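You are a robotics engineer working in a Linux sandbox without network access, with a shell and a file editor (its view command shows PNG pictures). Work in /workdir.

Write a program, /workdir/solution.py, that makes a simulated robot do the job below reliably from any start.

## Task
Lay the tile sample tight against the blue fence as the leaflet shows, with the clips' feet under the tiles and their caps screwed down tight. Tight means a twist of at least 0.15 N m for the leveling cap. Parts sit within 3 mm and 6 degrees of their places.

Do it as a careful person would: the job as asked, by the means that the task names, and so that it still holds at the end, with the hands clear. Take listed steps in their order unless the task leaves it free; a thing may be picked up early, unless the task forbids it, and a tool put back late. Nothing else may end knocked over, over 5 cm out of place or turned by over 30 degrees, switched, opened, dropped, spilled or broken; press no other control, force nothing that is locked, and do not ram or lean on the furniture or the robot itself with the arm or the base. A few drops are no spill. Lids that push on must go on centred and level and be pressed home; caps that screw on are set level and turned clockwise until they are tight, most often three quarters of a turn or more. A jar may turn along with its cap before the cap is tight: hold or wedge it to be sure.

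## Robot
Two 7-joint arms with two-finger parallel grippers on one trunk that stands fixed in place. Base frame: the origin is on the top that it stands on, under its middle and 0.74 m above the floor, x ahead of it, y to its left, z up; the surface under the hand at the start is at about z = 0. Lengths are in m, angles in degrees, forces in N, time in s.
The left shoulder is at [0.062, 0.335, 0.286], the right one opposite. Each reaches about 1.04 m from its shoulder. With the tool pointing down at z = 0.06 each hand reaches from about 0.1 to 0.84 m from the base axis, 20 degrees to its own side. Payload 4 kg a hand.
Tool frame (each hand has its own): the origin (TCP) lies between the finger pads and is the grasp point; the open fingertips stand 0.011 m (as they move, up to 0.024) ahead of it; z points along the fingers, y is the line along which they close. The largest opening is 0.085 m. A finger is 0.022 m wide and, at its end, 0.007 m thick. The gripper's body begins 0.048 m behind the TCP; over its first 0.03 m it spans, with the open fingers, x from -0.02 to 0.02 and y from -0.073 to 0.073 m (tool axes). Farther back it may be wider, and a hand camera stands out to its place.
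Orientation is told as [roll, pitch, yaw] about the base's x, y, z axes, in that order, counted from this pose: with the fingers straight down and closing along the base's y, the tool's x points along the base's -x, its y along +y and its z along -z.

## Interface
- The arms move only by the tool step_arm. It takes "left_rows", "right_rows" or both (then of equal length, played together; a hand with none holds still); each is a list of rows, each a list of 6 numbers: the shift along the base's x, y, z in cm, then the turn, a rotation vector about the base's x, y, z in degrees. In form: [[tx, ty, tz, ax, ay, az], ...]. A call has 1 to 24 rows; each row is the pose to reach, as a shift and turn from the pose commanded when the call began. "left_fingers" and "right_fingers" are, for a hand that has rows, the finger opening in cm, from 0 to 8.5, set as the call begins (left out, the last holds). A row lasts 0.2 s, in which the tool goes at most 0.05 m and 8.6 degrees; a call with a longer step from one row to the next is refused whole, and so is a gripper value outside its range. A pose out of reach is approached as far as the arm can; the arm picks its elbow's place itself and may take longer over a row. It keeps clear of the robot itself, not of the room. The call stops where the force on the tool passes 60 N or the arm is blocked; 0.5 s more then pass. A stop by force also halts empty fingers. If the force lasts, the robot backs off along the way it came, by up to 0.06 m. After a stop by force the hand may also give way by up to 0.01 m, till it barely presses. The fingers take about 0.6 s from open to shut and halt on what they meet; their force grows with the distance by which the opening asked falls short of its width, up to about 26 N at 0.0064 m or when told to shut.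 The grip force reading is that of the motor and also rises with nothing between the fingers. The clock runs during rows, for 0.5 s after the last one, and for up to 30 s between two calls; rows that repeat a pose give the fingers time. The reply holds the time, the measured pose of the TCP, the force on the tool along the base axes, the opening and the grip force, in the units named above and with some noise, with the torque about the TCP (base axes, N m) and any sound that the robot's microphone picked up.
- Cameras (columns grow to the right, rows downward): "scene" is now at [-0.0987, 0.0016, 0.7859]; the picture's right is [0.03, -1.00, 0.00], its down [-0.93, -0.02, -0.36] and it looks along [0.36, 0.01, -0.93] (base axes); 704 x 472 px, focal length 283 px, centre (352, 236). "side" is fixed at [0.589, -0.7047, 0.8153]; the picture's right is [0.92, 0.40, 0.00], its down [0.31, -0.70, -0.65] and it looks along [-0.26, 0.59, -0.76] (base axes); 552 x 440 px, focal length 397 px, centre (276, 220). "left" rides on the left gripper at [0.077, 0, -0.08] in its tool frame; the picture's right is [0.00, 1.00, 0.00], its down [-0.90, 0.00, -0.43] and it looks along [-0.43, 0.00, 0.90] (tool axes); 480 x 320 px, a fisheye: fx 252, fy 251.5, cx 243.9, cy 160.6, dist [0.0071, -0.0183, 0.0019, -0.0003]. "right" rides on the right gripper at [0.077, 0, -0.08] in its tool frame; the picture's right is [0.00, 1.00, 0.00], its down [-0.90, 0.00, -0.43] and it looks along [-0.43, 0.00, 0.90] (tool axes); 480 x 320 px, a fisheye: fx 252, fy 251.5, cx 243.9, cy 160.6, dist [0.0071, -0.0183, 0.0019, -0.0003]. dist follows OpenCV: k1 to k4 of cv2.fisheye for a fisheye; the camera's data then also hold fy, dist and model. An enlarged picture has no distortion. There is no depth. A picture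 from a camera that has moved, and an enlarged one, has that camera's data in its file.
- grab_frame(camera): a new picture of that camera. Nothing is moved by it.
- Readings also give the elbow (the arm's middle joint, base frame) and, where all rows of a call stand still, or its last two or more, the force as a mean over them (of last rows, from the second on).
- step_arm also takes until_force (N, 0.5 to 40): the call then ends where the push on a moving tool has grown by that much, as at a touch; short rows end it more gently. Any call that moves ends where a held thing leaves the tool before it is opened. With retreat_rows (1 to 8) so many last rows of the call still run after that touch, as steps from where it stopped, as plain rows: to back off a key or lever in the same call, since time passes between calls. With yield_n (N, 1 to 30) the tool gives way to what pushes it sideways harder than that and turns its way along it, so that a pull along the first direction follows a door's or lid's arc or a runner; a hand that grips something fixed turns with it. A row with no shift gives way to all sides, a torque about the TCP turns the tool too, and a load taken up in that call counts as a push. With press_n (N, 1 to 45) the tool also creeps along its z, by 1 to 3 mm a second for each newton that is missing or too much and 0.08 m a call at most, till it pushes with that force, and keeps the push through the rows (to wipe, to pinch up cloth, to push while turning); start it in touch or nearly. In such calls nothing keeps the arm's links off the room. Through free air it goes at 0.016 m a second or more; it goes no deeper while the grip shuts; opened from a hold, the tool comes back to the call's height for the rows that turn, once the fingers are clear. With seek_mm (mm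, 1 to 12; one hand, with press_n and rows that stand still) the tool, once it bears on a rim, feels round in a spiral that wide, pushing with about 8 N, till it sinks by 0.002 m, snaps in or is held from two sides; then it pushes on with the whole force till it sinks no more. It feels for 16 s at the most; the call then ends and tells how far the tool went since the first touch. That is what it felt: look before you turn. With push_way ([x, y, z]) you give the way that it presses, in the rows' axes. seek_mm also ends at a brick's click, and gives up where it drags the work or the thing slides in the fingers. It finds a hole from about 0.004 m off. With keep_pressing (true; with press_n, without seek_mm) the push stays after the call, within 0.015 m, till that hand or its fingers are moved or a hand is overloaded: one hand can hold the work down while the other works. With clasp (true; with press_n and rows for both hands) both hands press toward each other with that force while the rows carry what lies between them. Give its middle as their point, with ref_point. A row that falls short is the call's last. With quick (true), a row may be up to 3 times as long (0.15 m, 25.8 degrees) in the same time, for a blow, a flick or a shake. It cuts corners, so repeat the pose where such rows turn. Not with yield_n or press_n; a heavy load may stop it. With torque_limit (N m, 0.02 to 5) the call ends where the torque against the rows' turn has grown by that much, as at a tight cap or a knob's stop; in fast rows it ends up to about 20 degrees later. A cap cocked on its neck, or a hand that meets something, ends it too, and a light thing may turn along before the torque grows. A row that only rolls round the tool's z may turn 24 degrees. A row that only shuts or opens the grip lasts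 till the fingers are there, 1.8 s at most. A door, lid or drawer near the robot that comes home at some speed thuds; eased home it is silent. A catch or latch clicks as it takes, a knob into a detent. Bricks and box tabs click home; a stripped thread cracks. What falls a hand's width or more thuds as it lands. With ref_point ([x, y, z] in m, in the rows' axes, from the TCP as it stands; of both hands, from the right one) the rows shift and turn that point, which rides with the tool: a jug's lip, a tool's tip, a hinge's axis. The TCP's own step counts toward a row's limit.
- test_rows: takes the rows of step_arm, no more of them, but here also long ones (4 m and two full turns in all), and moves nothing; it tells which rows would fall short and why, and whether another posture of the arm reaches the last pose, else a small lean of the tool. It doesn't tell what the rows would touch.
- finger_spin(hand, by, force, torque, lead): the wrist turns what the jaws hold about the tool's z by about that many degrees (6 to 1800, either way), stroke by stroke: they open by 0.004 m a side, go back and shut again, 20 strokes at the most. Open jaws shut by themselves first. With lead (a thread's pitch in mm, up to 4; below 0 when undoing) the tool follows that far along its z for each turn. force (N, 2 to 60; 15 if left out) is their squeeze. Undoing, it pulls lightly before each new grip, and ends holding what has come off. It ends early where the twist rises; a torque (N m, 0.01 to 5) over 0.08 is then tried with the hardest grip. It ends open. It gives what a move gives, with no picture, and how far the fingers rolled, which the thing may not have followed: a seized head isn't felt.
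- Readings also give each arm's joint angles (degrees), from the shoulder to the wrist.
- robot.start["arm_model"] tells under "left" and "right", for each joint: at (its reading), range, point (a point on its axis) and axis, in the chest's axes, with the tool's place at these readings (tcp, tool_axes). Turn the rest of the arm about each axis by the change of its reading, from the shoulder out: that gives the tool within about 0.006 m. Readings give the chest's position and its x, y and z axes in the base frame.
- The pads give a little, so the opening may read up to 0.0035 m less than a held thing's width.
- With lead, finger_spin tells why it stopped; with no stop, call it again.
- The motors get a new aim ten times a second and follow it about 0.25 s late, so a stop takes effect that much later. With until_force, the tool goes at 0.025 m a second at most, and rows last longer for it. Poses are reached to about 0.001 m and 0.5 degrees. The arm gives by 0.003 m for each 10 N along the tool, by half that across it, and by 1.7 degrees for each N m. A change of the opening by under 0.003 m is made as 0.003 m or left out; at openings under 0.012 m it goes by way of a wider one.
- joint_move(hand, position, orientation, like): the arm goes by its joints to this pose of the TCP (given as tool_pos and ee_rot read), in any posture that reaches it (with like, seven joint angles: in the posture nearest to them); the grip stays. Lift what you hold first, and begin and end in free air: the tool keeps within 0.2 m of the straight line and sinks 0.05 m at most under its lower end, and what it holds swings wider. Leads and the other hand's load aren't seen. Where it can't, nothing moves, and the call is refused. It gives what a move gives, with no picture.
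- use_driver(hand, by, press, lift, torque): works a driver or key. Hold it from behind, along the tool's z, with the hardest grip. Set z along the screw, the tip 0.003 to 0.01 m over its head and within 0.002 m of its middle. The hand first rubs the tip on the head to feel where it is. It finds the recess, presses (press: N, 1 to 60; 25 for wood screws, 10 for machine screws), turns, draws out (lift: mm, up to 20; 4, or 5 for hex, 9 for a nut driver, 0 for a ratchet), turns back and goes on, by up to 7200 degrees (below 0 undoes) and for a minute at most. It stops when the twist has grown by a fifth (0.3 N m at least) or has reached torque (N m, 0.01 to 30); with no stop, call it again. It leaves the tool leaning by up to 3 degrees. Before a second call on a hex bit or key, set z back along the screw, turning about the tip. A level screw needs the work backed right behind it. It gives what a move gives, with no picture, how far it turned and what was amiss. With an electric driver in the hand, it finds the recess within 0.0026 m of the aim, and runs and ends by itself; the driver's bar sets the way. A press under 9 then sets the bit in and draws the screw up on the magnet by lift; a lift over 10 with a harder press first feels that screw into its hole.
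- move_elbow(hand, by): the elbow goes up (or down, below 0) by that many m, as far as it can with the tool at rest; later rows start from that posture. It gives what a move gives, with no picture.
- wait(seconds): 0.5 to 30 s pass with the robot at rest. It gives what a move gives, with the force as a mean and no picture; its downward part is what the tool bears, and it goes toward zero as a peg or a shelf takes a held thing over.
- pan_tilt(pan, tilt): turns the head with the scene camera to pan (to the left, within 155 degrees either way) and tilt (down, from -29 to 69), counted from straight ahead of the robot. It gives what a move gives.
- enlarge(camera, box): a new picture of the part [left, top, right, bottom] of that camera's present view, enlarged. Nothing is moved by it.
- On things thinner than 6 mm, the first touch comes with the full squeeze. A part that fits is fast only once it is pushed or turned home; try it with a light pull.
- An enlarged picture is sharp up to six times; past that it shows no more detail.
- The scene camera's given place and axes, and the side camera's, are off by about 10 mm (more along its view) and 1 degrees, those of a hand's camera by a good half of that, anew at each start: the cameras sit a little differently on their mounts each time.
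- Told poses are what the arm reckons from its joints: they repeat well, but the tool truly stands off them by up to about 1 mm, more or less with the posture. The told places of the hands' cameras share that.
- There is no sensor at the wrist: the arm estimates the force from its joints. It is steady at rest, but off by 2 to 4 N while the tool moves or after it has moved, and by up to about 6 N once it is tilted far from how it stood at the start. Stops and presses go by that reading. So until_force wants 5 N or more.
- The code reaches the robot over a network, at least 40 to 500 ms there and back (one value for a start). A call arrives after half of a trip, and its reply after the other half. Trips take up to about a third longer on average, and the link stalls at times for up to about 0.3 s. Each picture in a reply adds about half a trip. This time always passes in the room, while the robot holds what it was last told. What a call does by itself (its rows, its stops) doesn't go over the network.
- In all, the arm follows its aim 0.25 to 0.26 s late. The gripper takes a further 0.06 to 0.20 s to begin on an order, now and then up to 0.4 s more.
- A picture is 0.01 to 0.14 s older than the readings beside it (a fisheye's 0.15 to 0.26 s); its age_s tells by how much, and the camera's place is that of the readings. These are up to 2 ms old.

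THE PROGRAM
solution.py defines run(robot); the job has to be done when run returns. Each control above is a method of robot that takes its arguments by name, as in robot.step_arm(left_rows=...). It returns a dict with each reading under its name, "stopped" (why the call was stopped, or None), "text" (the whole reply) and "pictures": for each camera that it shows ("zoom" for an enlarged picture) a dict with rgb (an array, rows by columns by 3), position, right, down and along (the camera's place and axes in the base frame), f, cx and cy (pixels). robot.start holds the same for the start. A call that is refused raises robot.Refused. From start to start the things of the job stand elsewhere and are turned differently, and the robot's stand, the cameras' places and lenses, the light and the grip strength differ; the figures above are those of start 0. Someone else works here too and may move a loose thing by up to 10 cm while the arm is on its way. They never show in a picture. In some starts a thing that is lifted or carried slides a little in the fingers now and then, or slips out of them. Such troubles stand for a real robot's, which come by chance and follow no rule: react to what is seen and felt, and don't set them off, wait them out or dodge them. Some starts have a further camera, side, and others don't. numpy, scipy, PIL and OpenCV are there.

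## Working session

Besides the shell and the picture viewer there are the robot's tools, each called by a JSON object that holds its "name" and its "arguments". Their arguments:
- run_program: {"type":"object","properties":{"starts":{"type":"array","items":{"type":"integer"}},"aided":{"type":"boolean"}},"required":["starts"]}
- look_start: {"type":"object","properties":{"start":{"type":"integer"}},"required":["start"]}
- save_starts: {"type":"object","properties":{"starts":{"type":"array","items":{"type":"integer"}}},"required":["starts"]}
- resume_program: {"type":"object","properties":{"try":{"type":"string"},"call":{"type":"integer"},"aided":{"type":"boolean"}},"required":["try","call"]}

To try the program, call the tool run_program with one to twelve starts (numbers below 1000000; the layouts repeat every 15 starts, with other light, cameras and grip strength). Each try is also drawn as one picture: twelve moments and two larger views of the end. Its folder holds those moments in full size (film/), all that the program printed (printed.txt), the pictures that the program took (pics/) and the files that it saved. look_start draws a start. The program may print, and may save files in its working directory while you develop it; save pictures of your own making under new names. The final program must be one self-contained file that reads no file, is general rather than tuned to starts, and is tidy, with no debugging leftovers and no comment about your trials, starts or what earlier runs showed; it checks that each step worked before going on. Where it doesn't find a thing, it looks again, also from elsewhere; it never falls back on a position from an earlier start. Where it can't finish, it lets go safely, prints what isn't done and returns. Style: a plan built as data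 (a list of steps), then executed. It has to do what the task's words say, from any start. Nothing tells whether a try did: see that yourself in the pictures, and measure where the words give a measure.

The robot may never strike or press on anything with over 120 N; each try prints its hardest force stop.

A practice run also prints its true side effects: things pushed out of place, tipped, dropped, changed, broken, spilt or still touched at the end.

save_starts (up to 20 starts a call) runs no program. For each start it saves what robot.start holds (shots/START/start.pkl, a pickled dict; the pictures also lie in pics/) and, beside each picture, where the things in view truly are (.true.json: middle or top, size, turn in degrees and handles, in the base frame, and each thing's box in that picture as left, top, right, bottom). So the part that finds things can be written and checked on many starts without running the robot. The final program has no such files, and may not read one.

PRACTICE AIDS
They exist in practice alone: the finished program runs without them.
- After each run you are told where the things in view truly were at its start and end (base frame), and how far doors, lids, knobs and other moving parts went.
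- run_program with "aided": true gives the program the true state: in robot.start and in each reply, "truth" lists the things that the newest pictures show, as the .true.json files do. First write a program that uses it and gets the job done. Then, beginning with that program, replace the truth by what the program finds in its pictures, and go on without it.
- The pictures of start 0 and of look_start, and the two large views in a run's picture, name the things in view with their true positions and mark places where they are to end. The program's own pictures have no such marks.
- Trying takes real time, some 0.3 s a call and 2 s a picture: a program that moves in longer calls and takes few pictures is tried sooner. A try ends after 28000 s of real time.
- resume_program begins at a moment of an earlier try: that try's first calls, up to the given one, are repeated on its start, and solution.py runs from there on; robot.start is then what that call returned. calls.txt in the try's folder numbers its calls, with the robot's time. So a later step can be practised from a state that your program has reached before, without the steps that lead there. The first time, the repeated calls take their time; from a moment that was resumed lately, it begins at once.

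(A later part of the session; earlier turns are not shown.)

```bash
cd /workdir && cat src/30_room.py src/40_arm.py
```

```text
# ------------------------------------------------------------------------- reach and obstacles

SIDES = {"left": 1, "right": -1}
UPPER_ARM, FOREARM, HAND = 0.4208, 0.3143, 0.3095
ARM_RADIUS = 0.047
WIDE_OPEN = 0.070
CRUISE = 0.072          # a hand and its load travel no lower than this
HOVER = CRUISE + 0.012  # from here a hand looks at a part before taking it
ABOVE_ALL = 0.31        # nothing on or near the table is as tall


def shoulder(side):
    return np.array([0.06, 0.33 * SIDES[side], 0.286])


def parking_pose(side):
    x, y, _ = shoulder(side) + apply(turn(z=40 * SIDES[side]), [0.44, 0, 0])
    return flat(x, y, 0.34, -50 * SIDES[side]) @ DOWN


class Posture:
    """How an arm reaches each of several tool poses, with its elbow straight up."""

    def __init__(self, side, poses):
        poses = np.reshape(poses, (-1, 4, 4))
        self.wrists = poses[:, :3, 3] - HAND * poses[:, :3, 2]
        x, y, z = (self.wrists - shoulder(side)).T
        span = np.sqrt(x * x + y * y + z * z)

        def corner(a, b, opposite):
            return np.arccos(np.clip((a * a + b * b - opposite ** 2) / (2 * a * b), -1, 1))

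        swing = np.arctan2(y, x)
        pitch = np.arctan2(np.hypot(x, y), z) - corner(UPPER_ARM, span, FOREARM)
        bend = np.pi - corner(UPPER_ARM, FOREARM, span)
        upper = Rotation.from_euler("ZY", np.c_[swing, pitch])
        self.elbows = shoulder(side) + upper.apply([0, 0, UPPER_ARM])
        forearm = Rotation.from_euler("ZY", np.c_[swing, pitch + bend]).as_matrix()
        w = forearm.transpose(0, 2, 1) @ poses[:, :3, :3] * [-1, -1, 1]
        twist, nod = np.arctan2(w[:, 1, 2], w[:, 0, 2]), np.arccos(np.clip(w[:, 2, 2], -1, 1))
        roll = np.arctan2(w[:, 2, 1], -w[:, 2, 0])
        s = SIDES[side]
        self.joints = np.degrees(np.c_[-s * swing, pitch, 0 * pitch, bend, s * twist, nod, s * roll])
        swing, _, _, bend, twist, nod, roll = abs(self.joints).T
        self.possible = ((swing < 165) & (bend > 14) & (bend < 143.5) & (twist < 125)
                         & (nod > 5) & (nod < 110) & (roll < 168))
        near_limits = [(bend - 133) / 10, (38 - bend) / 15, (roll - 135) / 20, (20 - nod) / 15,
                       (twist - 80) / 40]
        self.strain = np.where(self.possible, (np.maximum(near_limits, 0) ** 2).sum(0), np.inf)

    def is_smooth(self):
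        """Whether the arm can go through the poses one after the other."""
        return self.possible.all() and abs(np.diff(self.joints[:, 6])).max(initial=0) < 60


def line(a, b, step=0.02):
    return np.linspace(a, b, int(np.linalg.norm(np.subtract(b, a)) / step) + 2)


def robot_bodies(side):
    """What of the robot itself is in this arm's way, as (points, distance to keep) pairs."""
    other = "left" if side == "right" else "right"
    parked = Posture(other, parking_pose(other))
    joints = [shoulder(other), parked.elbows[0], parked.wrists[0]]
    columns = [line(shoulder(s) * [1, 1, 0], shoulder(s) + [0, 0, 0.02], 0.015) for s in SIDES]
    return [(post(0.052, 0.0, 0.06, 0.012), 0.010),
            (filled((-0.115, 0.08), (-0.03, 0.03), (0.095, 0.115), 0.015), 0.012),
            (line([0, 0, 0.06], [0, 0, 0.10]), 0.045),
            (line([0, 0, 0.11], [-0.16, 0, 0.74]), 0.034),
            (np.vstack(columns), 0.060),
            (np.vstack([line(a, b) for a, b in zip(joints, joints[1:])]), 0.08),
            (line(parked.wrists[0], parking_pose(other)[:3, 3] + [0, 0, 0.06]), 0.12)]


def leaflet_cloud():
    up = spread(0, 1, 0.065)
    faces = [np.c_[foot + (-LEAFLET_LEAN - foot) * up, 0 * up, LEAFLET_HEIGHT * up]
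             for foot in (0.0, -0.07, -0.13, -LEAFLET_DEPTH)]
    return np.vstack([np.vstack(faces) + [0, y, 0] for y in spread(-0.21, 0.21, 0.02)])


def within(polygon, points):
    """How far each point lies inside a convex polygon; negative outside."""
    sides = np.roll(polygon, -1, 0) - polygon
    inward = sides[:, ::-1] * [-1, 1] / np.maximum(np.linalg.norm(sides, axis=1, keepdims=True), 1e-9)
    return ((np.asarray(points)[..., None, :2] - polygon) * inward).sum(-1).min(-1)


def box_distance(points, boxes):
    outside = np.maximum(np.maximum(boxes[:, 0] - points[:, None], points[:, None] - boxes[:, 1]), 0)
    return np.sqrt((outside ** 2).sum(-1).min(1))


@dataclass
class Load:
    """A part in a hand."""
    kind: Kind
    grip: np.ndarray        # the tool's pose in the part's frame
    width: float


def extremes(gap, load=None):
    """The corners of the hand and of what it holds, in the tool frame."""
    points = [corners(b) for b in hand_boxes(gap)]
    if load:
        points.append(apply(inv(load.grip), corners(load.kind.bounds)))
    return np.vstack(points)


def raised(pose, height, gap, load=None, way=UP):
    """The pose, shifted along `way` till the hand's lowest point is at this height."""
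    return shift(*way / way[2] * (height - apply(pose, extremes(gap, load))[:, 2].min())) @ pose


class Obstacles:
    """All that one arm has to keep clear of."""

    def __init__(self, side, board, leaflet, table, clouds):
        self.side, self.board, self.table = side, board, table
        tall = robot_bodies(side) + [(apply(leaflet, leaflet_cloud()), 0.018)]
        fences = np.vstack([filled(*f, (FENCE_TOP, FENCE_TOP), 0.007) for f in FENCES])
        clouds = [apply(board, fences), *clouds]
        groups = tall + [(cloud, 0.0025) for cloud in clouds]
        self.from_above = cKDTree(np.vstack(clouds)[:, :2])
        self.points = np.vstack([points for points, _ in groups])
        self.margins = np.concatenate([np.full(len(points), margin) for points, margin in groups])
        self.tree = cKDTree(self.points)
        self.tall = np.arange(len(self.points)) < sum(len(points) for points, _ in tall)
        own_column = np.linalg.norm(self.points[:, :2] - shoulder(side)[:2], axis=1) < 0.001
        self.tall &= ~own_column

    def over_ground(self, points):
        """Whether the points are above the bed and the table, and high up where the table ends."""
        x, y, _ = apply(inv(self.board), points).T
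        over_bed = (abs(x - np.mean(BED[0])) < np.ptp(BED[0]) / 2 + 0.005) \
            & (abs(y - np.mean(BED[1])) < np.ptp(BED[1]) / 2 + 0.005)
        ground = np.where(within(self.table, points) < -0.09, 0.28, RIB_TOP * over_bed)
        return (points[:, 2] > ground + 0.0005).all()

    def room(self, poses, gap, load=None, wanted=0.0):
        """The least spare distance of the arm to any obstacle; the search ends below `wanted`."""
        boxes, outermost = hand_boxes(gap), extremes(gap)
        posture = Posture(self.side, poses)
        least = 0.05
        for pose, wrist, elbow in zip(np.reshape(poses, (-1, 4, 4)), posture.wrists, posture.elbows):
            if not self.over_ground(np.vstack([apply(pose, outermost), wrist - [0, 0, ARM_RADIUS]])):
                return -1.0
            near = self.tree.query_ball_point(apply(pose, [0, 0, -0.06]), 0.24)
            local = apply(inv(pose), self.points[near])
            spare = [box_distance(local, boxes) - self.margins[near]]
            if load:
                spare.append(box_distance(apply(load.grip, local), load.kind.bounds[None]) - self.margins[near])
            for a, b in ((apply(pose, [0, 0, -0.19]), wrist), (wrist, elbow)):
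                offsets = self.points[self.tall] - a
                along = np.clip(offsets @ (b - a) / ((b - a) @ (b - a)), 0, 1)
                distance = np.linalg.norm(offsets - along[:, None] * (b - a), axis=1)
                spare.append(distance - self.margins[self.tall] - ARM_RADIUS)
            least = min(least, np.concatenate(spare).min())
            if least < wanted:
                break
        return least

    def hazard(self, path, load):
        """A measure of the harm that the load could do or take if it fell on this path."""
        clouds = np.array([apply(pose @ inv(load.grip), load.kind.cloud) for pose in path])
        over_things = self.from_above.query(clouds[..., :2])[0].min(1) < 0.02
        to_edge = within(self.table, clouds.mean(1))
        return (1 + 3 * over_things + 10 * ramp(-to_edge, -0.12, -0.04) + 60 * (clouds[..., 2].min(1) - CRUISE)).sum()

    def can_descend(self, pose, gap, way=UP):
        """Whether the hand can come down to this pose, and leave it, along `way`."""
        path = [pose] + straight(pose, raised(pose, HOVER, gap, way=way), 0.012)
        return Posture(self.side, path).possible.all() and self.room(path, gap) >= 0


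# ---------------------------------------------------------------------------------------- paths

def straight(start, goal, step=0.04, angle=7.5, least=1):
    """Evenly spaced poses after `start`, up to `goal`."""
    way, about = goal[:3, 3] - start[:3, 3], turn_vector(goal @ inv(start))
    n = int(max(least, np.ceil(np.linalg.norm(way) / step), np.ceil(np.linalg.norm(about) / angle)))
    return [placed(turn(*about * i / n) @ start, start[:3, 3] + way * i / n) for i in range(1, n + 1)]


def polar(side, pose):
    """A tool pose as seen from the shoulder: the wrist's bearing and distance, the tool's height,
    its lean (two numbers) and its roll."""
    x, y, _ = apply(pose, [0, 0, -HAND]) - shoulder(side)
    bearing = np.degrees(np.arctan2(y, x))
    local = turn(z=-bearing) @ pose @ DOWN
    tip = tipping(local)
    return np.array([bearing, np.hypot(x, y), pose[2, 3], tip[0], tip[1], heading(turn(*-tip) @ local)])


def sweep(side, start, goal, turns, bulge, height, outermost):
    """A path round the shoulder that keeps the hand's outermost points above `height`."""
    a, b = polar(side, start), polar(side, goal)
    b[5] = a[5] + wrap(b[5] - a[5]) + 360 * turns
    share = np.linspace(0, 1, 240)
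    bearing, radius, z, tip_x, tip_y, roll = (a + share[:, None] * (b - a)).T
    radius = np.maximum(radius + bulge * np.sin(np.pi * share), min(a[1], b[1], 0.255))
    swing = Rotation.from_rotvec(np.outer(bearing, [0, 0, 1]), degrees=True)
    rotations = (swing * Rotation.from_rotvec(np.c_[tip_x, tip_y, 0 * z], degrees=True)
                 * Rotation.from_rotvec(np.outer(roll, [0, 0, 1]), degrees=True))
    poses = np.tile(np.eye(4), (len(z), 1, 1))
    poses[:, :3, :3] = rotations.as_matrix() @ DOWN[:3, :3]
    z = np.maximum(z, height - (poses[:, 2, :3] @ outermost.T).min(1))
    stretch = max(0.70, *(np.linalg.norm(apply(pose, [0, 0, -HAND]) - shoulder(side)) for pose in (start, goal)))
    radius = np.minimum(radius, np.sqrt(stretch ** 2 - (z - HAND * poses[:, 2, 2] - shoulder(side)[2]) ** 2))
    poses[:, :3, 3] = shoulder(side) + swing.apply(np.outer(radius, [1, 0, 0])) + HAND * poses[:, :3, 2]
    poses[:, 2, 3] = z
    effort = np.maximum(np.linalg.norm(np.diff(poses[:, :3, 3], axis=0), axis=1) / 0.04,
                        np.degrees((rotations[1:] * rotations[:-1].inv()).magnitude()) / 7.0)
    done = np.r_[0, np.cumsum(effort + 1e-9)]
    rows = np.searchsorted(done, np.linspace(0, done[-1], int(done[-1]) + 2)[1:-1])
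    return [poses[0], *poses[rows], poses[-1]]


def legs(start, goal):
    """A straight stretch of a path with a pause at either end, so that no corner is cut."""
    return [start, *straight(start, goal), goal] if np.linalg.norm((goal - start)[:3, 3]) > 0.002 else []


def routes(obstacles, start, goal, gap, load):
    """Yields free paths from one pose to another, the plainest first: up, across and down."""
    side, outermost = obstacles.side, extremes(gap, load)

    def aloft(pose):
        return max(pose, raised(pose, CRUISE, gap, load), key=lambda p: p[2, 3])

    def is_safe(path):
        """A load is carried low and over the table."""
        points = np.array(path)[:, :3, 3]
        return not load or (within(obstacles.table, points).min() > inset and points[:, 2].max() < 0.21)

    def link(a, b, turns, bulge=0.0, height=CRUISE):
        across = sweep(side, a, b, turns, bulge, height, outermost)
        path = legs(a, across[0]) + across[1:] + legs(across[-1], b)
        free = (Posture(side, path[min(2, len(path) - 1):]).is_smooth() and is_safe(path)
                and obstacles.room(path, gap, load, wanted) >= wanted)
        return path if free else None

    def any_link(a, b):
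        return link(a, b, 0) or link(a, b, 1) or link(a, b, -1)

    first, last = aloft(start), aloft(goal)
    up, down = legs(start, first), legs(last, goal)
    wanted = min(0.010, obstacles.room([first, last], gap, load, -1.0) - 0.002)
    inset = min(0.07, *within(obstacles.table, [first[:3, 3], last[:3, 3]])) - 0.015
    detours = sorted(itertools.product((0, 1, -1), (0, -0.07, 0.07, -0.15, 0.15), (CRUISE, 0.14, 0.21)),
                     key=lambda d: 0.02 * abs(d[0]) + 0.6 * abs(d[1]) + d[2])
    paths = filter(None, (link(first, last, *detour) for detour in detours))
    for path in sorted(paths, key=lambda p: obstacles.hazard(p, load)) if load else paths:
        yield up + path + down

    # In a tight spot, grow trees of free paths out from both ends till they meet.
    random = np.random.default_rng(0)
    heads, tails = [(first, up)], [(last, down)]
    for i in range(400):
        tree = (heads, tails)[i % 2]
        pose, known = tree[random.integers(len(tree))]
        stop = aloft(placed(turn(z=random.normal(0, 35)) @ pose, pose[:3, 3] + random.normal(0, 0.07, 3)))
        if Posture(side, stop).strain[0] > 2 or obstacles.room([stop], gap, load) < wanted:
            continue
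        path = any_link(pose, stop) if tree is heads else any_link(stop, pose)
        if path:
            tree.append((stop, known + path + [stop] if tree is heads else [stop] + path + known))
            pairs = [(tree[-1], tail) for tail in tails] if tree is heads else [(head, tree[-1]) for head in heads]
            for (a, before), (b, after) in sorted(pairs, key=lambda pair: apart(pair[0][0], pair[1][0]))[:3]:
                path = any_link(a, b)
                if path:
                    yield before + path + after


# ----------------------------------------------------------------------------------------- arms

class Setback(Exception):
    """Something went otherwise than planned; the step can be tried again."""


class Askew(Setback):
    """The part has slid in the hand."""


class Arm:
    """One arm with its hand and camera."""

    def __init__(self, robot, side):
        self.robot, self.side = robot, side
        self.note(robot.start)
        self.aim = self.pose                    # the pose last commanded
        self.lens = robot.start["pictures"][side]
        self.camera = inv(self.pose) @ View.told_pose(self.lens)
        self.mount = np.eye(4)                  # the camera's error of mounting
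        self.table_colour = USUAL_TABLE_COLOUR
        self.board = None                       # the board's pose as this arm reckons it
        self.load = None
        self.dropped = None                     # a part that slipped out, about where it did
        self.parked = False
        self.way_out = UP                       # how the hand leaves the spot where it is

    def note(self, reply):
        pose = shift(*reply[self.side + "_tool_pos"])
        pose[:3, :3] = Rotation.from_euler("xyz", reply[self.side + "_ee_rot"], degrees=True).as_matrix()
        self.pose = pose @ DOWN
        self.time = reply["time_s"]
        self.gap = reply[self.side + "_finger_gap"]
        self.twist = reply[self.side + "_torque"][2]
        self.joints = np.array(reply[self.side + "_joint angles"])
        self.elbow = np.array(reply[self.side + "_elbow"])

    def held(self):
        return Part(self.load.kind, self.pose @ inv(self.load.grip))

    def rows(self, poses, base):
        rows, last = [], np.zeros(3)
        for pose in poses:
            about = turn_vector(pose @ inv(base))
            other_way = about * (1 - 360 / max(np.linalg.norm(about), 1e-9))
            last = min(about, other_way, key=lambda v: np.linalg.norm(v - last))
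            rows.append(np.r_[100 * (pose - base)[:3, 3], last].round(4).tolist())
        return {self.side + "_rows": rows}

    def play(self, poses, base, gap=None, **options):
        """Goes through the poses, taking `base` for the present one. True if a limit in the options ends it."""
        if gap is not None:
            options[self.side + "_fingers"] = round(100 * gap, 2)
        self.parked = False
        for first in range(0, len(poses), 24):
            reply = self.robot.step_arm(**self.rows(poses[first:first + 24], base), **options)
            self.note(reply)
            base = self.aim = poses[first:first + 24][-1]
            stopped = reply["stopped"] or ""
            if stopped or "press_n" in options:
                self.aim = self.pose
            if self.load and ("left the tool" in stopped or self.gap < 0.7 * self.load.width):
                self.dropped, self.load = self.held(), None
                raise Setback(f"the {self.dropped.kind.name} slipped out of the fingers")
            if "asked" in stopped:
                return True
            if stopped:
                raise Setback(f"the {self.side} arm {stopped}")
        return False

    def follow(self, path, gap=None):
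        """Moves through free air and comes to rest."""
        # The joints stick a little, so only half of a small gap between aim and pose is to be trusted.
        near = np.linalg.norm((self.aim - self.pose)[:3, 3]) < 0.0015
        halfway = straight(self.pose, self.aim, angle=180, least=2)[0]
        self.play(path + path[-1:], halfway if near else self.pose, gap)
        miss = inv(path[-1]) @ self.pose
        if np.linalg.norm(miss[:3, 3]) > 0.004 or np.linalg.norm(turn_vector(miss)) > 2.5:
            self.aim = self.pose
            raise Setback(f"the {self.side} arm fell short of its pose")

    def glide(self, goal, gap=None, step=0.03):
        self.follow(straight(self.pose, goal, step), gap)

    def settle(self, goal):
        """Moves to a pose close by, and once more if it misses it by much."""
        self.glide(goal, step=0.015)
        if apart(self.pose, goal) > 0.0008:
            self.glide(goal)

    def bear(self, way, step=0.002, **options):
        """Shifts the tool from its commanded pose, as it must while it touches something."""
        return self.play(straight(self.aim, shift(*way) @ self.aim, step), self.aim, **options)

    def lower(self, depth, force=6.0):
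        """Sinks by `depth`, against its way out, or till it meets something. Returns how far it stopped short."""
        bottom, way = self.pose[2, 3] - depth, self.way_out / self.way_out[2]
        for _ in range(4):
            before = self.pose[2, 3]
            if not self.bear(way * (bottom - before), 0.004, until_force=force):
                break
            if before - self.pose[2, 3] < 0.0015 or self.pose[2, 3] - bottom < 0.0025:
                break
            self.bear(way * 0.0008)       # the force reading wanders, so a touch has to repeat
        return self.pose[2, 3] - bottom

    def fingers(self, gap):
        self.play([self.aim], self.aim, gap)

    def wait_till(self, time):
        while time - self.time > 0.6:
            self.note(self.robot.wait(seconds=min(30.0, time - self.time)))

    def release(self, gap):
        self.load = None
        self.fingers(gap)

    def rise(self, height=CRUISE):
        goal = raised(self.pose, height, self.gap, self.load, self.way_out)
        if goal[2, 3] > self.pose[2, 3] + 0.001:
            self.glide(goal, step=0.02)
        self.way_out = UP

    def can_follow(self, path):
        picked = np.unique(np.linspace(0, len(path) - 1, 24).round().astype(int))
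        reply = self.robot.test_rows(**self.rows([path[i] for i in picked], self.pose))
        return "every row is in reach" in reply["text"]

    def mend_posture(self):
        """Brings the elbow back up if it has wandered aside."""
        if Posture(self.side, self.pose).elbows[0, 2] - self.elbow[2] > 0.02:
            self.note(self.robot.move_elbow(hand=self.side, by=0.2))
            self.aim = self.pose

    def is_twisted(self):
        """Whether the joints hold the tool in another way than the paths are planned for."""
        return abs(self.joints[2]) > 95 or abs(self.joints[4]) > 150 or self.joints[5] < -15 or self.joints[1] < -8

    def withdraw(self, goal):
        """Goes to a pose high above everything, and gets the joints as the paths are planned for."""
        self.rise(ABOVE_ALL)
        paths = [sweep(self.side, self.pose, goal, turns, 0, ABOVE_ALL, extremes(self.gap)) for turns in (0, 1, -1)]
        for path in [] if self.is_twisted() else paths:
            posture = Posture(self.side, path[min(4, len(path) - 1):])
            if posture.is_smooth() and abs(posture.joints[0, 6] - self.joints[6]) < 100 and self.can_follow(path):
                return self.follow(path)
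        self.rise(ABOVE_ALL + 0.09)
        high = shift(z=0.08) @ goal
        angles = Rotation.from_matrix((high @ DOWN)[:3, :3]).as_euler("xyz", degrees=True)
        self.note(self.robot.joint_move(hand=self.side, position=high[:3, 3].tolist(), orientation=angles.tolist(),
                                        like=Posture(self.side, high).joints[0].tolist()))
        self.aim = self.pose
        self.glide(goal)

    def picture(self, around=None, half=None):
        """A picture of the hand's camera: plain, or enlarged to `half` pixels round a point."""
        def as_view(picture):
            return View(picture, self.pose, self.pose @ self.camera, self.time).correct(self.mount)

        if half is None:
            reply = self.robot.grab_frame(camera=self.side)
        else:
            reply = self.robot.enlarge(camera=self.side, box=as_view(self.lens).frame(around, half))
        self.time = reply.get("time_s", self.time)
        view = as_view(reply["pictures"][self.side if half is None else "zoom"])
        view.set_table_colour(self.table_colour)
        return view.hide([apply(self.pose, corners(b)) for b in hand_boxes(self.gap)[:BOXES_IN_SIGHT]])

    def close_view(self, part):
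        """A picture that shows a part near the fingers as large as it can."""
        if part.kind is GREEN:
            return self.picture()
        return self.picture(part.middle, 240 if part.kind is CREAM else 105)
```

```bash
cd /workdir && cat src/50_bench.py
```

```text
# ---------------------------------------------------------------------------- the robot's bench

# A point of the board to look at, the tool's height and the angle of the last joint.
CALIBRATION_VIEWS = [*(((0.05, 0.08, 0), 0.22, roll) for roll in (-110, 0, 110)),
                     ((-0.01, 0.245, 0), 0.095, 110), ((0.014, 0.008, 0), 0.095, 110),
                     ((0.014, 0.008, 0), 0.095, -50), ((0.1775, -0.01, 0), 0.095, -110)]


def on_board(board, points, margin=0.0):
    """Whether any of the points is over the bed."""
    low, high = np.transpose(BED)
    points = apply(inv(board), points)[..., :2]
    return ((points > low - margin) & (points < high + margin)).all(-1).any()


def offsets(place, pose):
    """How far each corner of a part in this pose is out from its place, along x and along y."""
    ends = corners(place.kind.bounds) * place.kind.is_tile
    return (apply(aligned(pose, 180), ends) - apply(place.pose, ends))[:, :2]


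def as_laid(place, pose):
    """The pose set level, if a part in it only needs pushing or screwing to be at this place; else None."""
    kind, middle = place.kind, apply(pose, place.kind.middle)
    z = middle[2] - kind.middle[2]
    level = flat(*middle[:2], z if kind is CAP else place.z, wrap(heading(pose), kind.period))
    low, high = offsets(place, level).min(0), offsets(place, level).max(0)
    if kind is CAP:
        fits = np.hypot(*high) < 0.004 and z < THREAD_START + 0.004
    elif kind is CLIP:
        fits = -0.003 < high[0] < 0.035 and abs(high[1]) < 0.003 and abs(z - place.z) < 0.002
    else:
        fits = low.min() > -0.0025 and high[0] < 0.07 and high[1] < 0.15 and abs(z - place.z) < 0.0022
    return level if fits and abs(heading(level)) < (12 if kind is CLIP else 25) and pose[2, 2] > 0.99 else None


class Bench:
    """What the robot knows of its table, and how it looks at it and gets about over it."""

    def __init__(self, robot):
        self.robot = robot
        self.arms = [Arm(robot, side) for side in SIDES]
        self.board = None
        self.leaflet = self.table = None        # in the board's frame
        self.loose = []                         # the parts that are yet to be laid
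        self.laid = {}                          # place -> its part's pose in the board's frame
        self.missing = []                       # parts to look for, in the poses last known

    def parts(self, board):
        return self.loose + [Part(place.kind, board @ pose) for place, pose in self.laid.items()]

    def count(self, kind):
        return sum(part.kind is kind for part in self.parts(self.board))

    def next_place(self, kind):
        return min((place for place in PLACES if place.kind is kind), key=lambda place: place in self.laid)

    def lose(self, thing, complaint):
        """Gives up what is known of a loose part, or of the part at a place. Returns the setback to raise."""
        if thing in self.laid:
            thing = Part(thing.kind, self.board @ self.laid.pop(thing))
        self.loose = [part for part in self.loose if part is not thing]
        self.missing.append(thing)
        return Setback(f"the {thing.kind.name} {complaint}")

    # Getting about

    def outline_of_table(self):
        return apply(self.board, self.table)[:, :2]

    def obstacles(self, arm, without=()):
        board = self.board if arm.board is None else arm.board
        clouds = [part.cloud for part in self.loose if part not in without]
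        clouds += [apply(board @ pose, place.kind.cloud) for place, pose in self.laid.items() if place not in without]
        return Obstacles(arm.side, board, board @ self.leaflet, self.outline_of_table(), clouds)

    def effort(self, arm, poses):
        """A measure of how far and how awkward each pose is for this arm."""
        poses = np.reshape(poses, (-1, 4, 4))
        posture = Posture(arm.side, poses)
        swap = any(not other.parked for other in self.arms if other is not arm)
        across = np.maximum(0, -SIDES[arm.side] * poses[:, 1, 3] - 0.08)
        return (posture.strain + np.linalg.norm(poses[:, :3, 3] - arm.pose[:3, 3], axis=1)
                + abs(posture.joints[:, 6] - arm.joints[6]) / 400 + 0.5 * swap + 5 * across)

    def by_ease(self, options):
        """Sorts (drawback, arm, pose, ...) options, drops those out of reach, and leaves off the drawback."""
        costs = np.array([option[0] for option in options], float)
        for arm in self.arms:
            own = [i for i, option in enumerate(options) if option[1] is arm]
            if own:
                costs[own] += self.effort(arm, [options[i][2] for i in own])
        return [options[i][1:] for i in np.argsort(costs)[:np.isfinite(costs).sum()]]

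    def route(self, arm, goal, gap):
        """A free path that the arm can follow, or None."""
        arm.mend_posture()
        paths = routes(self.obstacles(arm), arm.pose, goal, gap, arm.load)
        return next(filter(arm.can_follow, itertools.islice(paths, 6)), None)

    def travel(self, arm, goal, gap=None):
        """Takes a hand to a pose through free air, with the other one out of the way."""
        for other in self.arms:
            if other is not arm:
                self.park(other)
        if gap is not None and abs(gap - arm.gap) > 0.003:
            arm.rise()
        path = self.route(arm, goal, max(arm.gap, gap or 0))
        if path is None and not arm.parked and not arm.load:
            self.park(arm)
            path = self.route(arm, goal, max(arm.gap, gap or 0))
        if path is None:
            raise Setback(f"the {arm.side} hand has no free way")
        arm.follow(path, gap)

    def park(self, arm):
        """Takes a hand out of the way of the other one and of the head's view."""
        if not arm.parked:
            goal = parking_pose(arm.side)
            path = self.route(arm, goal, arm.gap) if self.leaflet is not None else None
            if path:
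                arm.follow(path)
            else:
                arm.withdraw(goal)
            if arm.is_twisted():
                arm.withdraw(goal)
            arm.mend_posture()
            arm.parked = True

    # Looking

    def view_point(self, point, height, arms=None, yaws=range(0, 360, 20), roll=None, unlike=()):
        """Brings a hand's camera to where it has a good view of the point. Returns the arm."""
        options = []
        for arm in arms or self.arms:
            stands = list(itertools.product(yaws, (0.2, 0.45, -0.1), (0, 0.4, -0.4, 0.8, -0.8), (1, 1.5)))
            poses = [flat(*point[:2], height * up, yaw) @ shift(back * height, aside * height) @ DOWN
                     for yaw, back, aside, up in stands]
            _, back, aside, up = np.transpose(stands)
            drawbacks = 2 * abs(back - 0.2) + 2 * abs(aside) + up
            if roll is not None:
                drawbacks += abs(Posture(arm.side, poses).joints[:, 6] - roll) / 60
            for view in unlike:
                distances = np.linalg.norm((poses @ arm.camera)[:, :2, 3] - view.origin[:2], axis=1)
                drawbacks += 4 * ramp(-distances, -0.16, 0.0)
            options += [(drawback, arm, pose) for drawback, pose in zip(drawbacks, poses)]
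        obstacles = functools.cache(self.obstacles)
        for arm, pose in self.by_ease(options):
            if obstacles(arm).room([pose], WIDE_OPEN) > 0.012:
                self.travel(arm, pose, WIDE_OPEN)
                return arm
        raise Setback("no hand can look there")

    def overview(self, pan=0):
        """A picture of the whole table from the head, set right by the board's screws."""
        for arm in self.arms:
            self.park(arm)
        self.robot.pan_tilt(pan=pan, tilt=68)
        view = View(self.robot.grab_frame(camera="scene")["pictures"]["scene"], np.eye(4))
        known = any(arm.board is not None for arm in self.arms)
        board = self.board if known else find_board(view)
        if board is None:
            raise Setback("the blue fence is not in sight")
        middle = apply(board, BOARD_MIDDLE)
        frame = view.frame(middle, 0.24 * view.focal[0] / np.linalg.norm(middle - view.origin))
        close = View(self.robot.enlarge(camera="scene", box=frame)["pictures"]["zoom"], np.eye(4))
        close.set_table_colour(view.set_table_colour(table_colour([view], board)))
        screws = find_screws(close, board)
        if len(screws) < 3:
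            raise Setback("the screws of the fence are not in sight")
        mount, self.board, _ = solve_mount([(close, screws)], board, view.origin, known)
        view.correct(mount)
        hull = find_table(view, self.board)
        self.table = apply(inv(self.board), np.c_[hull, np.zeros(len(hull))])
        self.leaflet = inv(self.board) @ find_leaflet(view, self.board)
        return view

    def calibrate(self, arm):
        """Learns how a hand's camera truly sits, and where the board is, from views of the screws."""
        board, views = self.board, []
        for spot, height, roll in CALIBRATION_VIEWS:
            self.view_point(apply(board, spot), height, [arm], roll=roll)
            views.append(arm.picture())
            if height > 0.15:
                arm.table_colour = table_colour(views, board)
            for view in views:
                view.set_table_colour(arm.table_colour)
            sightings = [(view, find_screws(view, board)) for view in views]
            if sum(len(found) for _, found in sightings) >= 6:
                arm.mount, board, miss = solve_mount(sightings, self.board, arm.camera[:3, 3])
        if sum(bool(found) for _, found in sightings) < len(views) - 2 or miss > 0.001:
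            raise Setback(f"the {arm.side} camera doesn't show the fence's screws well")
        self.board = arm.board = board

    def note_parts(self, view, middle, half):
        """Brings the list of standing parts up to date with a picture. Returns those that it shows."""
        view.hide([apply(self.board @ self.leaflet, LEAFLET_HULL)], grow=3)
        standing = [part for part in self.loose if part.stands]
        view = view.without(part for part in self.loose if not part.stands)
        seen = []
        for found in find_parts(view, middle, half, standing):
            if on_board(self.board, found.cloud, -0.008) or within(self.outline_of_table(), found.middle) < 0:
                continue
            same = [part for part in standing if part.kind is found.kind and part not in seen
                    and apart(part.pose, found.pose) < 0.9 * min(part.kind.size[:2])]
            part = min(same, key=lambda p: apart(p.pose, found.pose), default=found)
            part.pose = aligned(found.pose, part.kind.period, heading(part.pose))
            seen.append(part)
        self.loose = seen + [part for part in self.loose if part not in seen and not is_gone(view, part)]
        return seen

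    def look(self, arm, part):
        """Looks at the parts round a standing one. Returns those that show."""
        view = arm.picture(part.middle, 240) if part.kind is CREAM else arm.picture()
        return self.note_parts(view, part.middle, 0.2)

    def strange_spots(self, view, kind):
        """Where a picture shows a kind's colour that none of the known parts accounts for, the largest first."""
        view = view.without(part for part in self.parts(self.board) if part.kind is kind)
        spots = sorted(colour_spots(view, kind, 0.020), key=lambda spot: -spot[1])
        return [point for point, area in spots if 0.15 < area / np.prod(kind.size[:2]) < 4
                and within(self.outline_of_table(), point) > 0]

    def study(self, arm, kind, point):
        """A picture of a spot, without the things that could be taken for a part of this kind there."""
        view = arm.picture() if kind.is_tile else arm.picture(point, 105)
        view.hide([apply(self.board @ self.leaflet, LEAFLET_HULL)])
        return view.without(part for part in self.parts(arm.board) if part.kind is kind or not part.kind.is_tile)

    def note_drifting(self, arm, view, kind, point):
        """Notes a clip or cap that lies on its side in this picture and is still on the move. True if there is one."""
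        first = find_lying(view, kind, point)
        before = Part(kind, first.pose)
        if first.agreement < 0.55 or colour_share(view, before) < 0.8 or on_board(self.board, before.cloud, -0.004):
            return False
        arm.wait_till(view.time + 3.0)
        later = self.study(arm, kind, point)
        after = Part(kind, fit([later], kind, first.pose, doubt=0.010).pose)
        way = after.middle - before.middle
        if np.linalg.norm(way) > 0.0012:
            self.loose.append(Part(kind, after.pose, way / (later.time - view.time), later.time))
        return np.linalg.norm(way) > 0.0012

    def examine(self, kind, point):
        """Looks at a spot from three sides, and notes the part that lies there, however it does."""
        arms, views = self.arms, []
        for _ in range(3):
            arms = [self.view_point(point, 0.14 if kind.is_tile else 0.11, arms, unlike=views)]
            views.append(self.study(arms[0], kind, point))
            if len(views) == 1 and not kind.is_tile and self.note_drifting(arms[0], views[0], kind, point):
                return
        result = locate(views, kind, point)
        if result.agreement < 0.55 or result.in_sight < 0.25:
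            return
        free = [place for place in PLACES if place not in self.laid]
        for place in (p for p in free if p.kind is kind and (p is free[0] or kind is CAP)):
            pose = as_laid(place, inv(arms[0].board) @ result.pose)
            if pose is not None:
                self.laid[place] = pose
                return
        part = Part(kind, result.pose)
        if part.pose[2, 2] > 0.99 and part.middle[2] < kind.middle[2] + 0.0025:
            part.pose = fit(views, kind, flat(*part.middle[:2], 0, heading(part.pose)), doubt=0.003).pose
        self.loose.append(part)

    def take_stock(self, point):
        """Finds out anew how the parts round a point lie."""
        def in_plain_sight(part):
            return (np.linalg.norm(part.middle - point) < 0.12
                    and view.read(view.clear, view.project(part.cloud)).mean() > 0.8)

        view = self.view_point(point, 0.19).picture()
        known = list(self.loose)
        seen = self.note_parts(view, point, 0.25)
        self.loose = [part for part in self.loose if part in known and (part in seen or not in_plain_sight(part))]
        for kind in KINDS:
            for spot in self.strange_spots(view, kind):
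                if (np.linalg.norm(spot - point) < 0.22 and (self.count(kind) < NEEDED[kind] or not kind.is_tile)
                        and any(np.linalg.norm(spot - s) < 0.01 for s in self.strange_spots(view, kind))):
                    self.examine(kind, spot)

    def search(self, kind, wanted):
        """Looks till so many parts of a kind are known: from the head, then with the hands where the
        head sees that colour and where it sees least."""
        middle, patch = apply(self.board, BOARD_MIDDLE), filled((-0.07, 0.07), (-0.07, 0.07), (0, 0), 0.02)
        grid = [spot for spot in middle * [1, 1, 0] + filled((-0.6, 0.6), (-0.6, 0.6), (0, 0), 0.15)
                if within(self.outline_of_table(), spot) > 0.02 and apply(inv(self.board @ self.leaflet), spot)[0] > 0]
        for blind_spots in (3, len(grid), 0):
            view = self.overview()
            self.note_parts(view, middle, 0.7)
            grid.sort(key=lambda spot: view.read(view.likeness("table"), view.project(spot + patch)).mean())
            for spot in self.strange_spots(view, kind)[:4] + grid[:blind_spots]:
                if self.count(kind) < wanted:
                    with contextlib.suppress(Setback):
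                        self.take_stock(spot)
            if self.count(kind) >= wanted:
                return
        raise Trouble(f"no {kind.name} is to be found where a hand can take it")

    def find_missing(self):
        while self.missing:
            part = self.missing[-1]
            with contextlib.suppress(Setback):
                self.take_stock(part.middle * [1, 1, 0])
            if self.count(part.kind) < NEEDED[part.kind]:
                self.search(part.kind, NEEDED[part.kind])
            self.missing.pop()

    def hide_laid(self, view, arm, kinds):
        """Leaves the laid clips' stems or the laid caps out of a picture's measurements."""
        view.hide([apply(arm.board @ pose, np.vstack(place.kind.pieces[-1 - (place.kind is CAP):])[::3])
                   for place, pose in self.laid.items() if place.kind in kinds], grow=4)

    def measure(self, place, view, arm, model=None, freedoms=ON_A_LEVEL):
        """Updates a laid part's pose from a picture. False if it doesn't show there."""
        model = model or place.kind
        result = fit([view], model, arm.board @ self.laid[place], freedoms, doubt=0.005)
        if result.good:
            self.laid[place] = inv(arm.board) @ result.pose
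        return result.good
```

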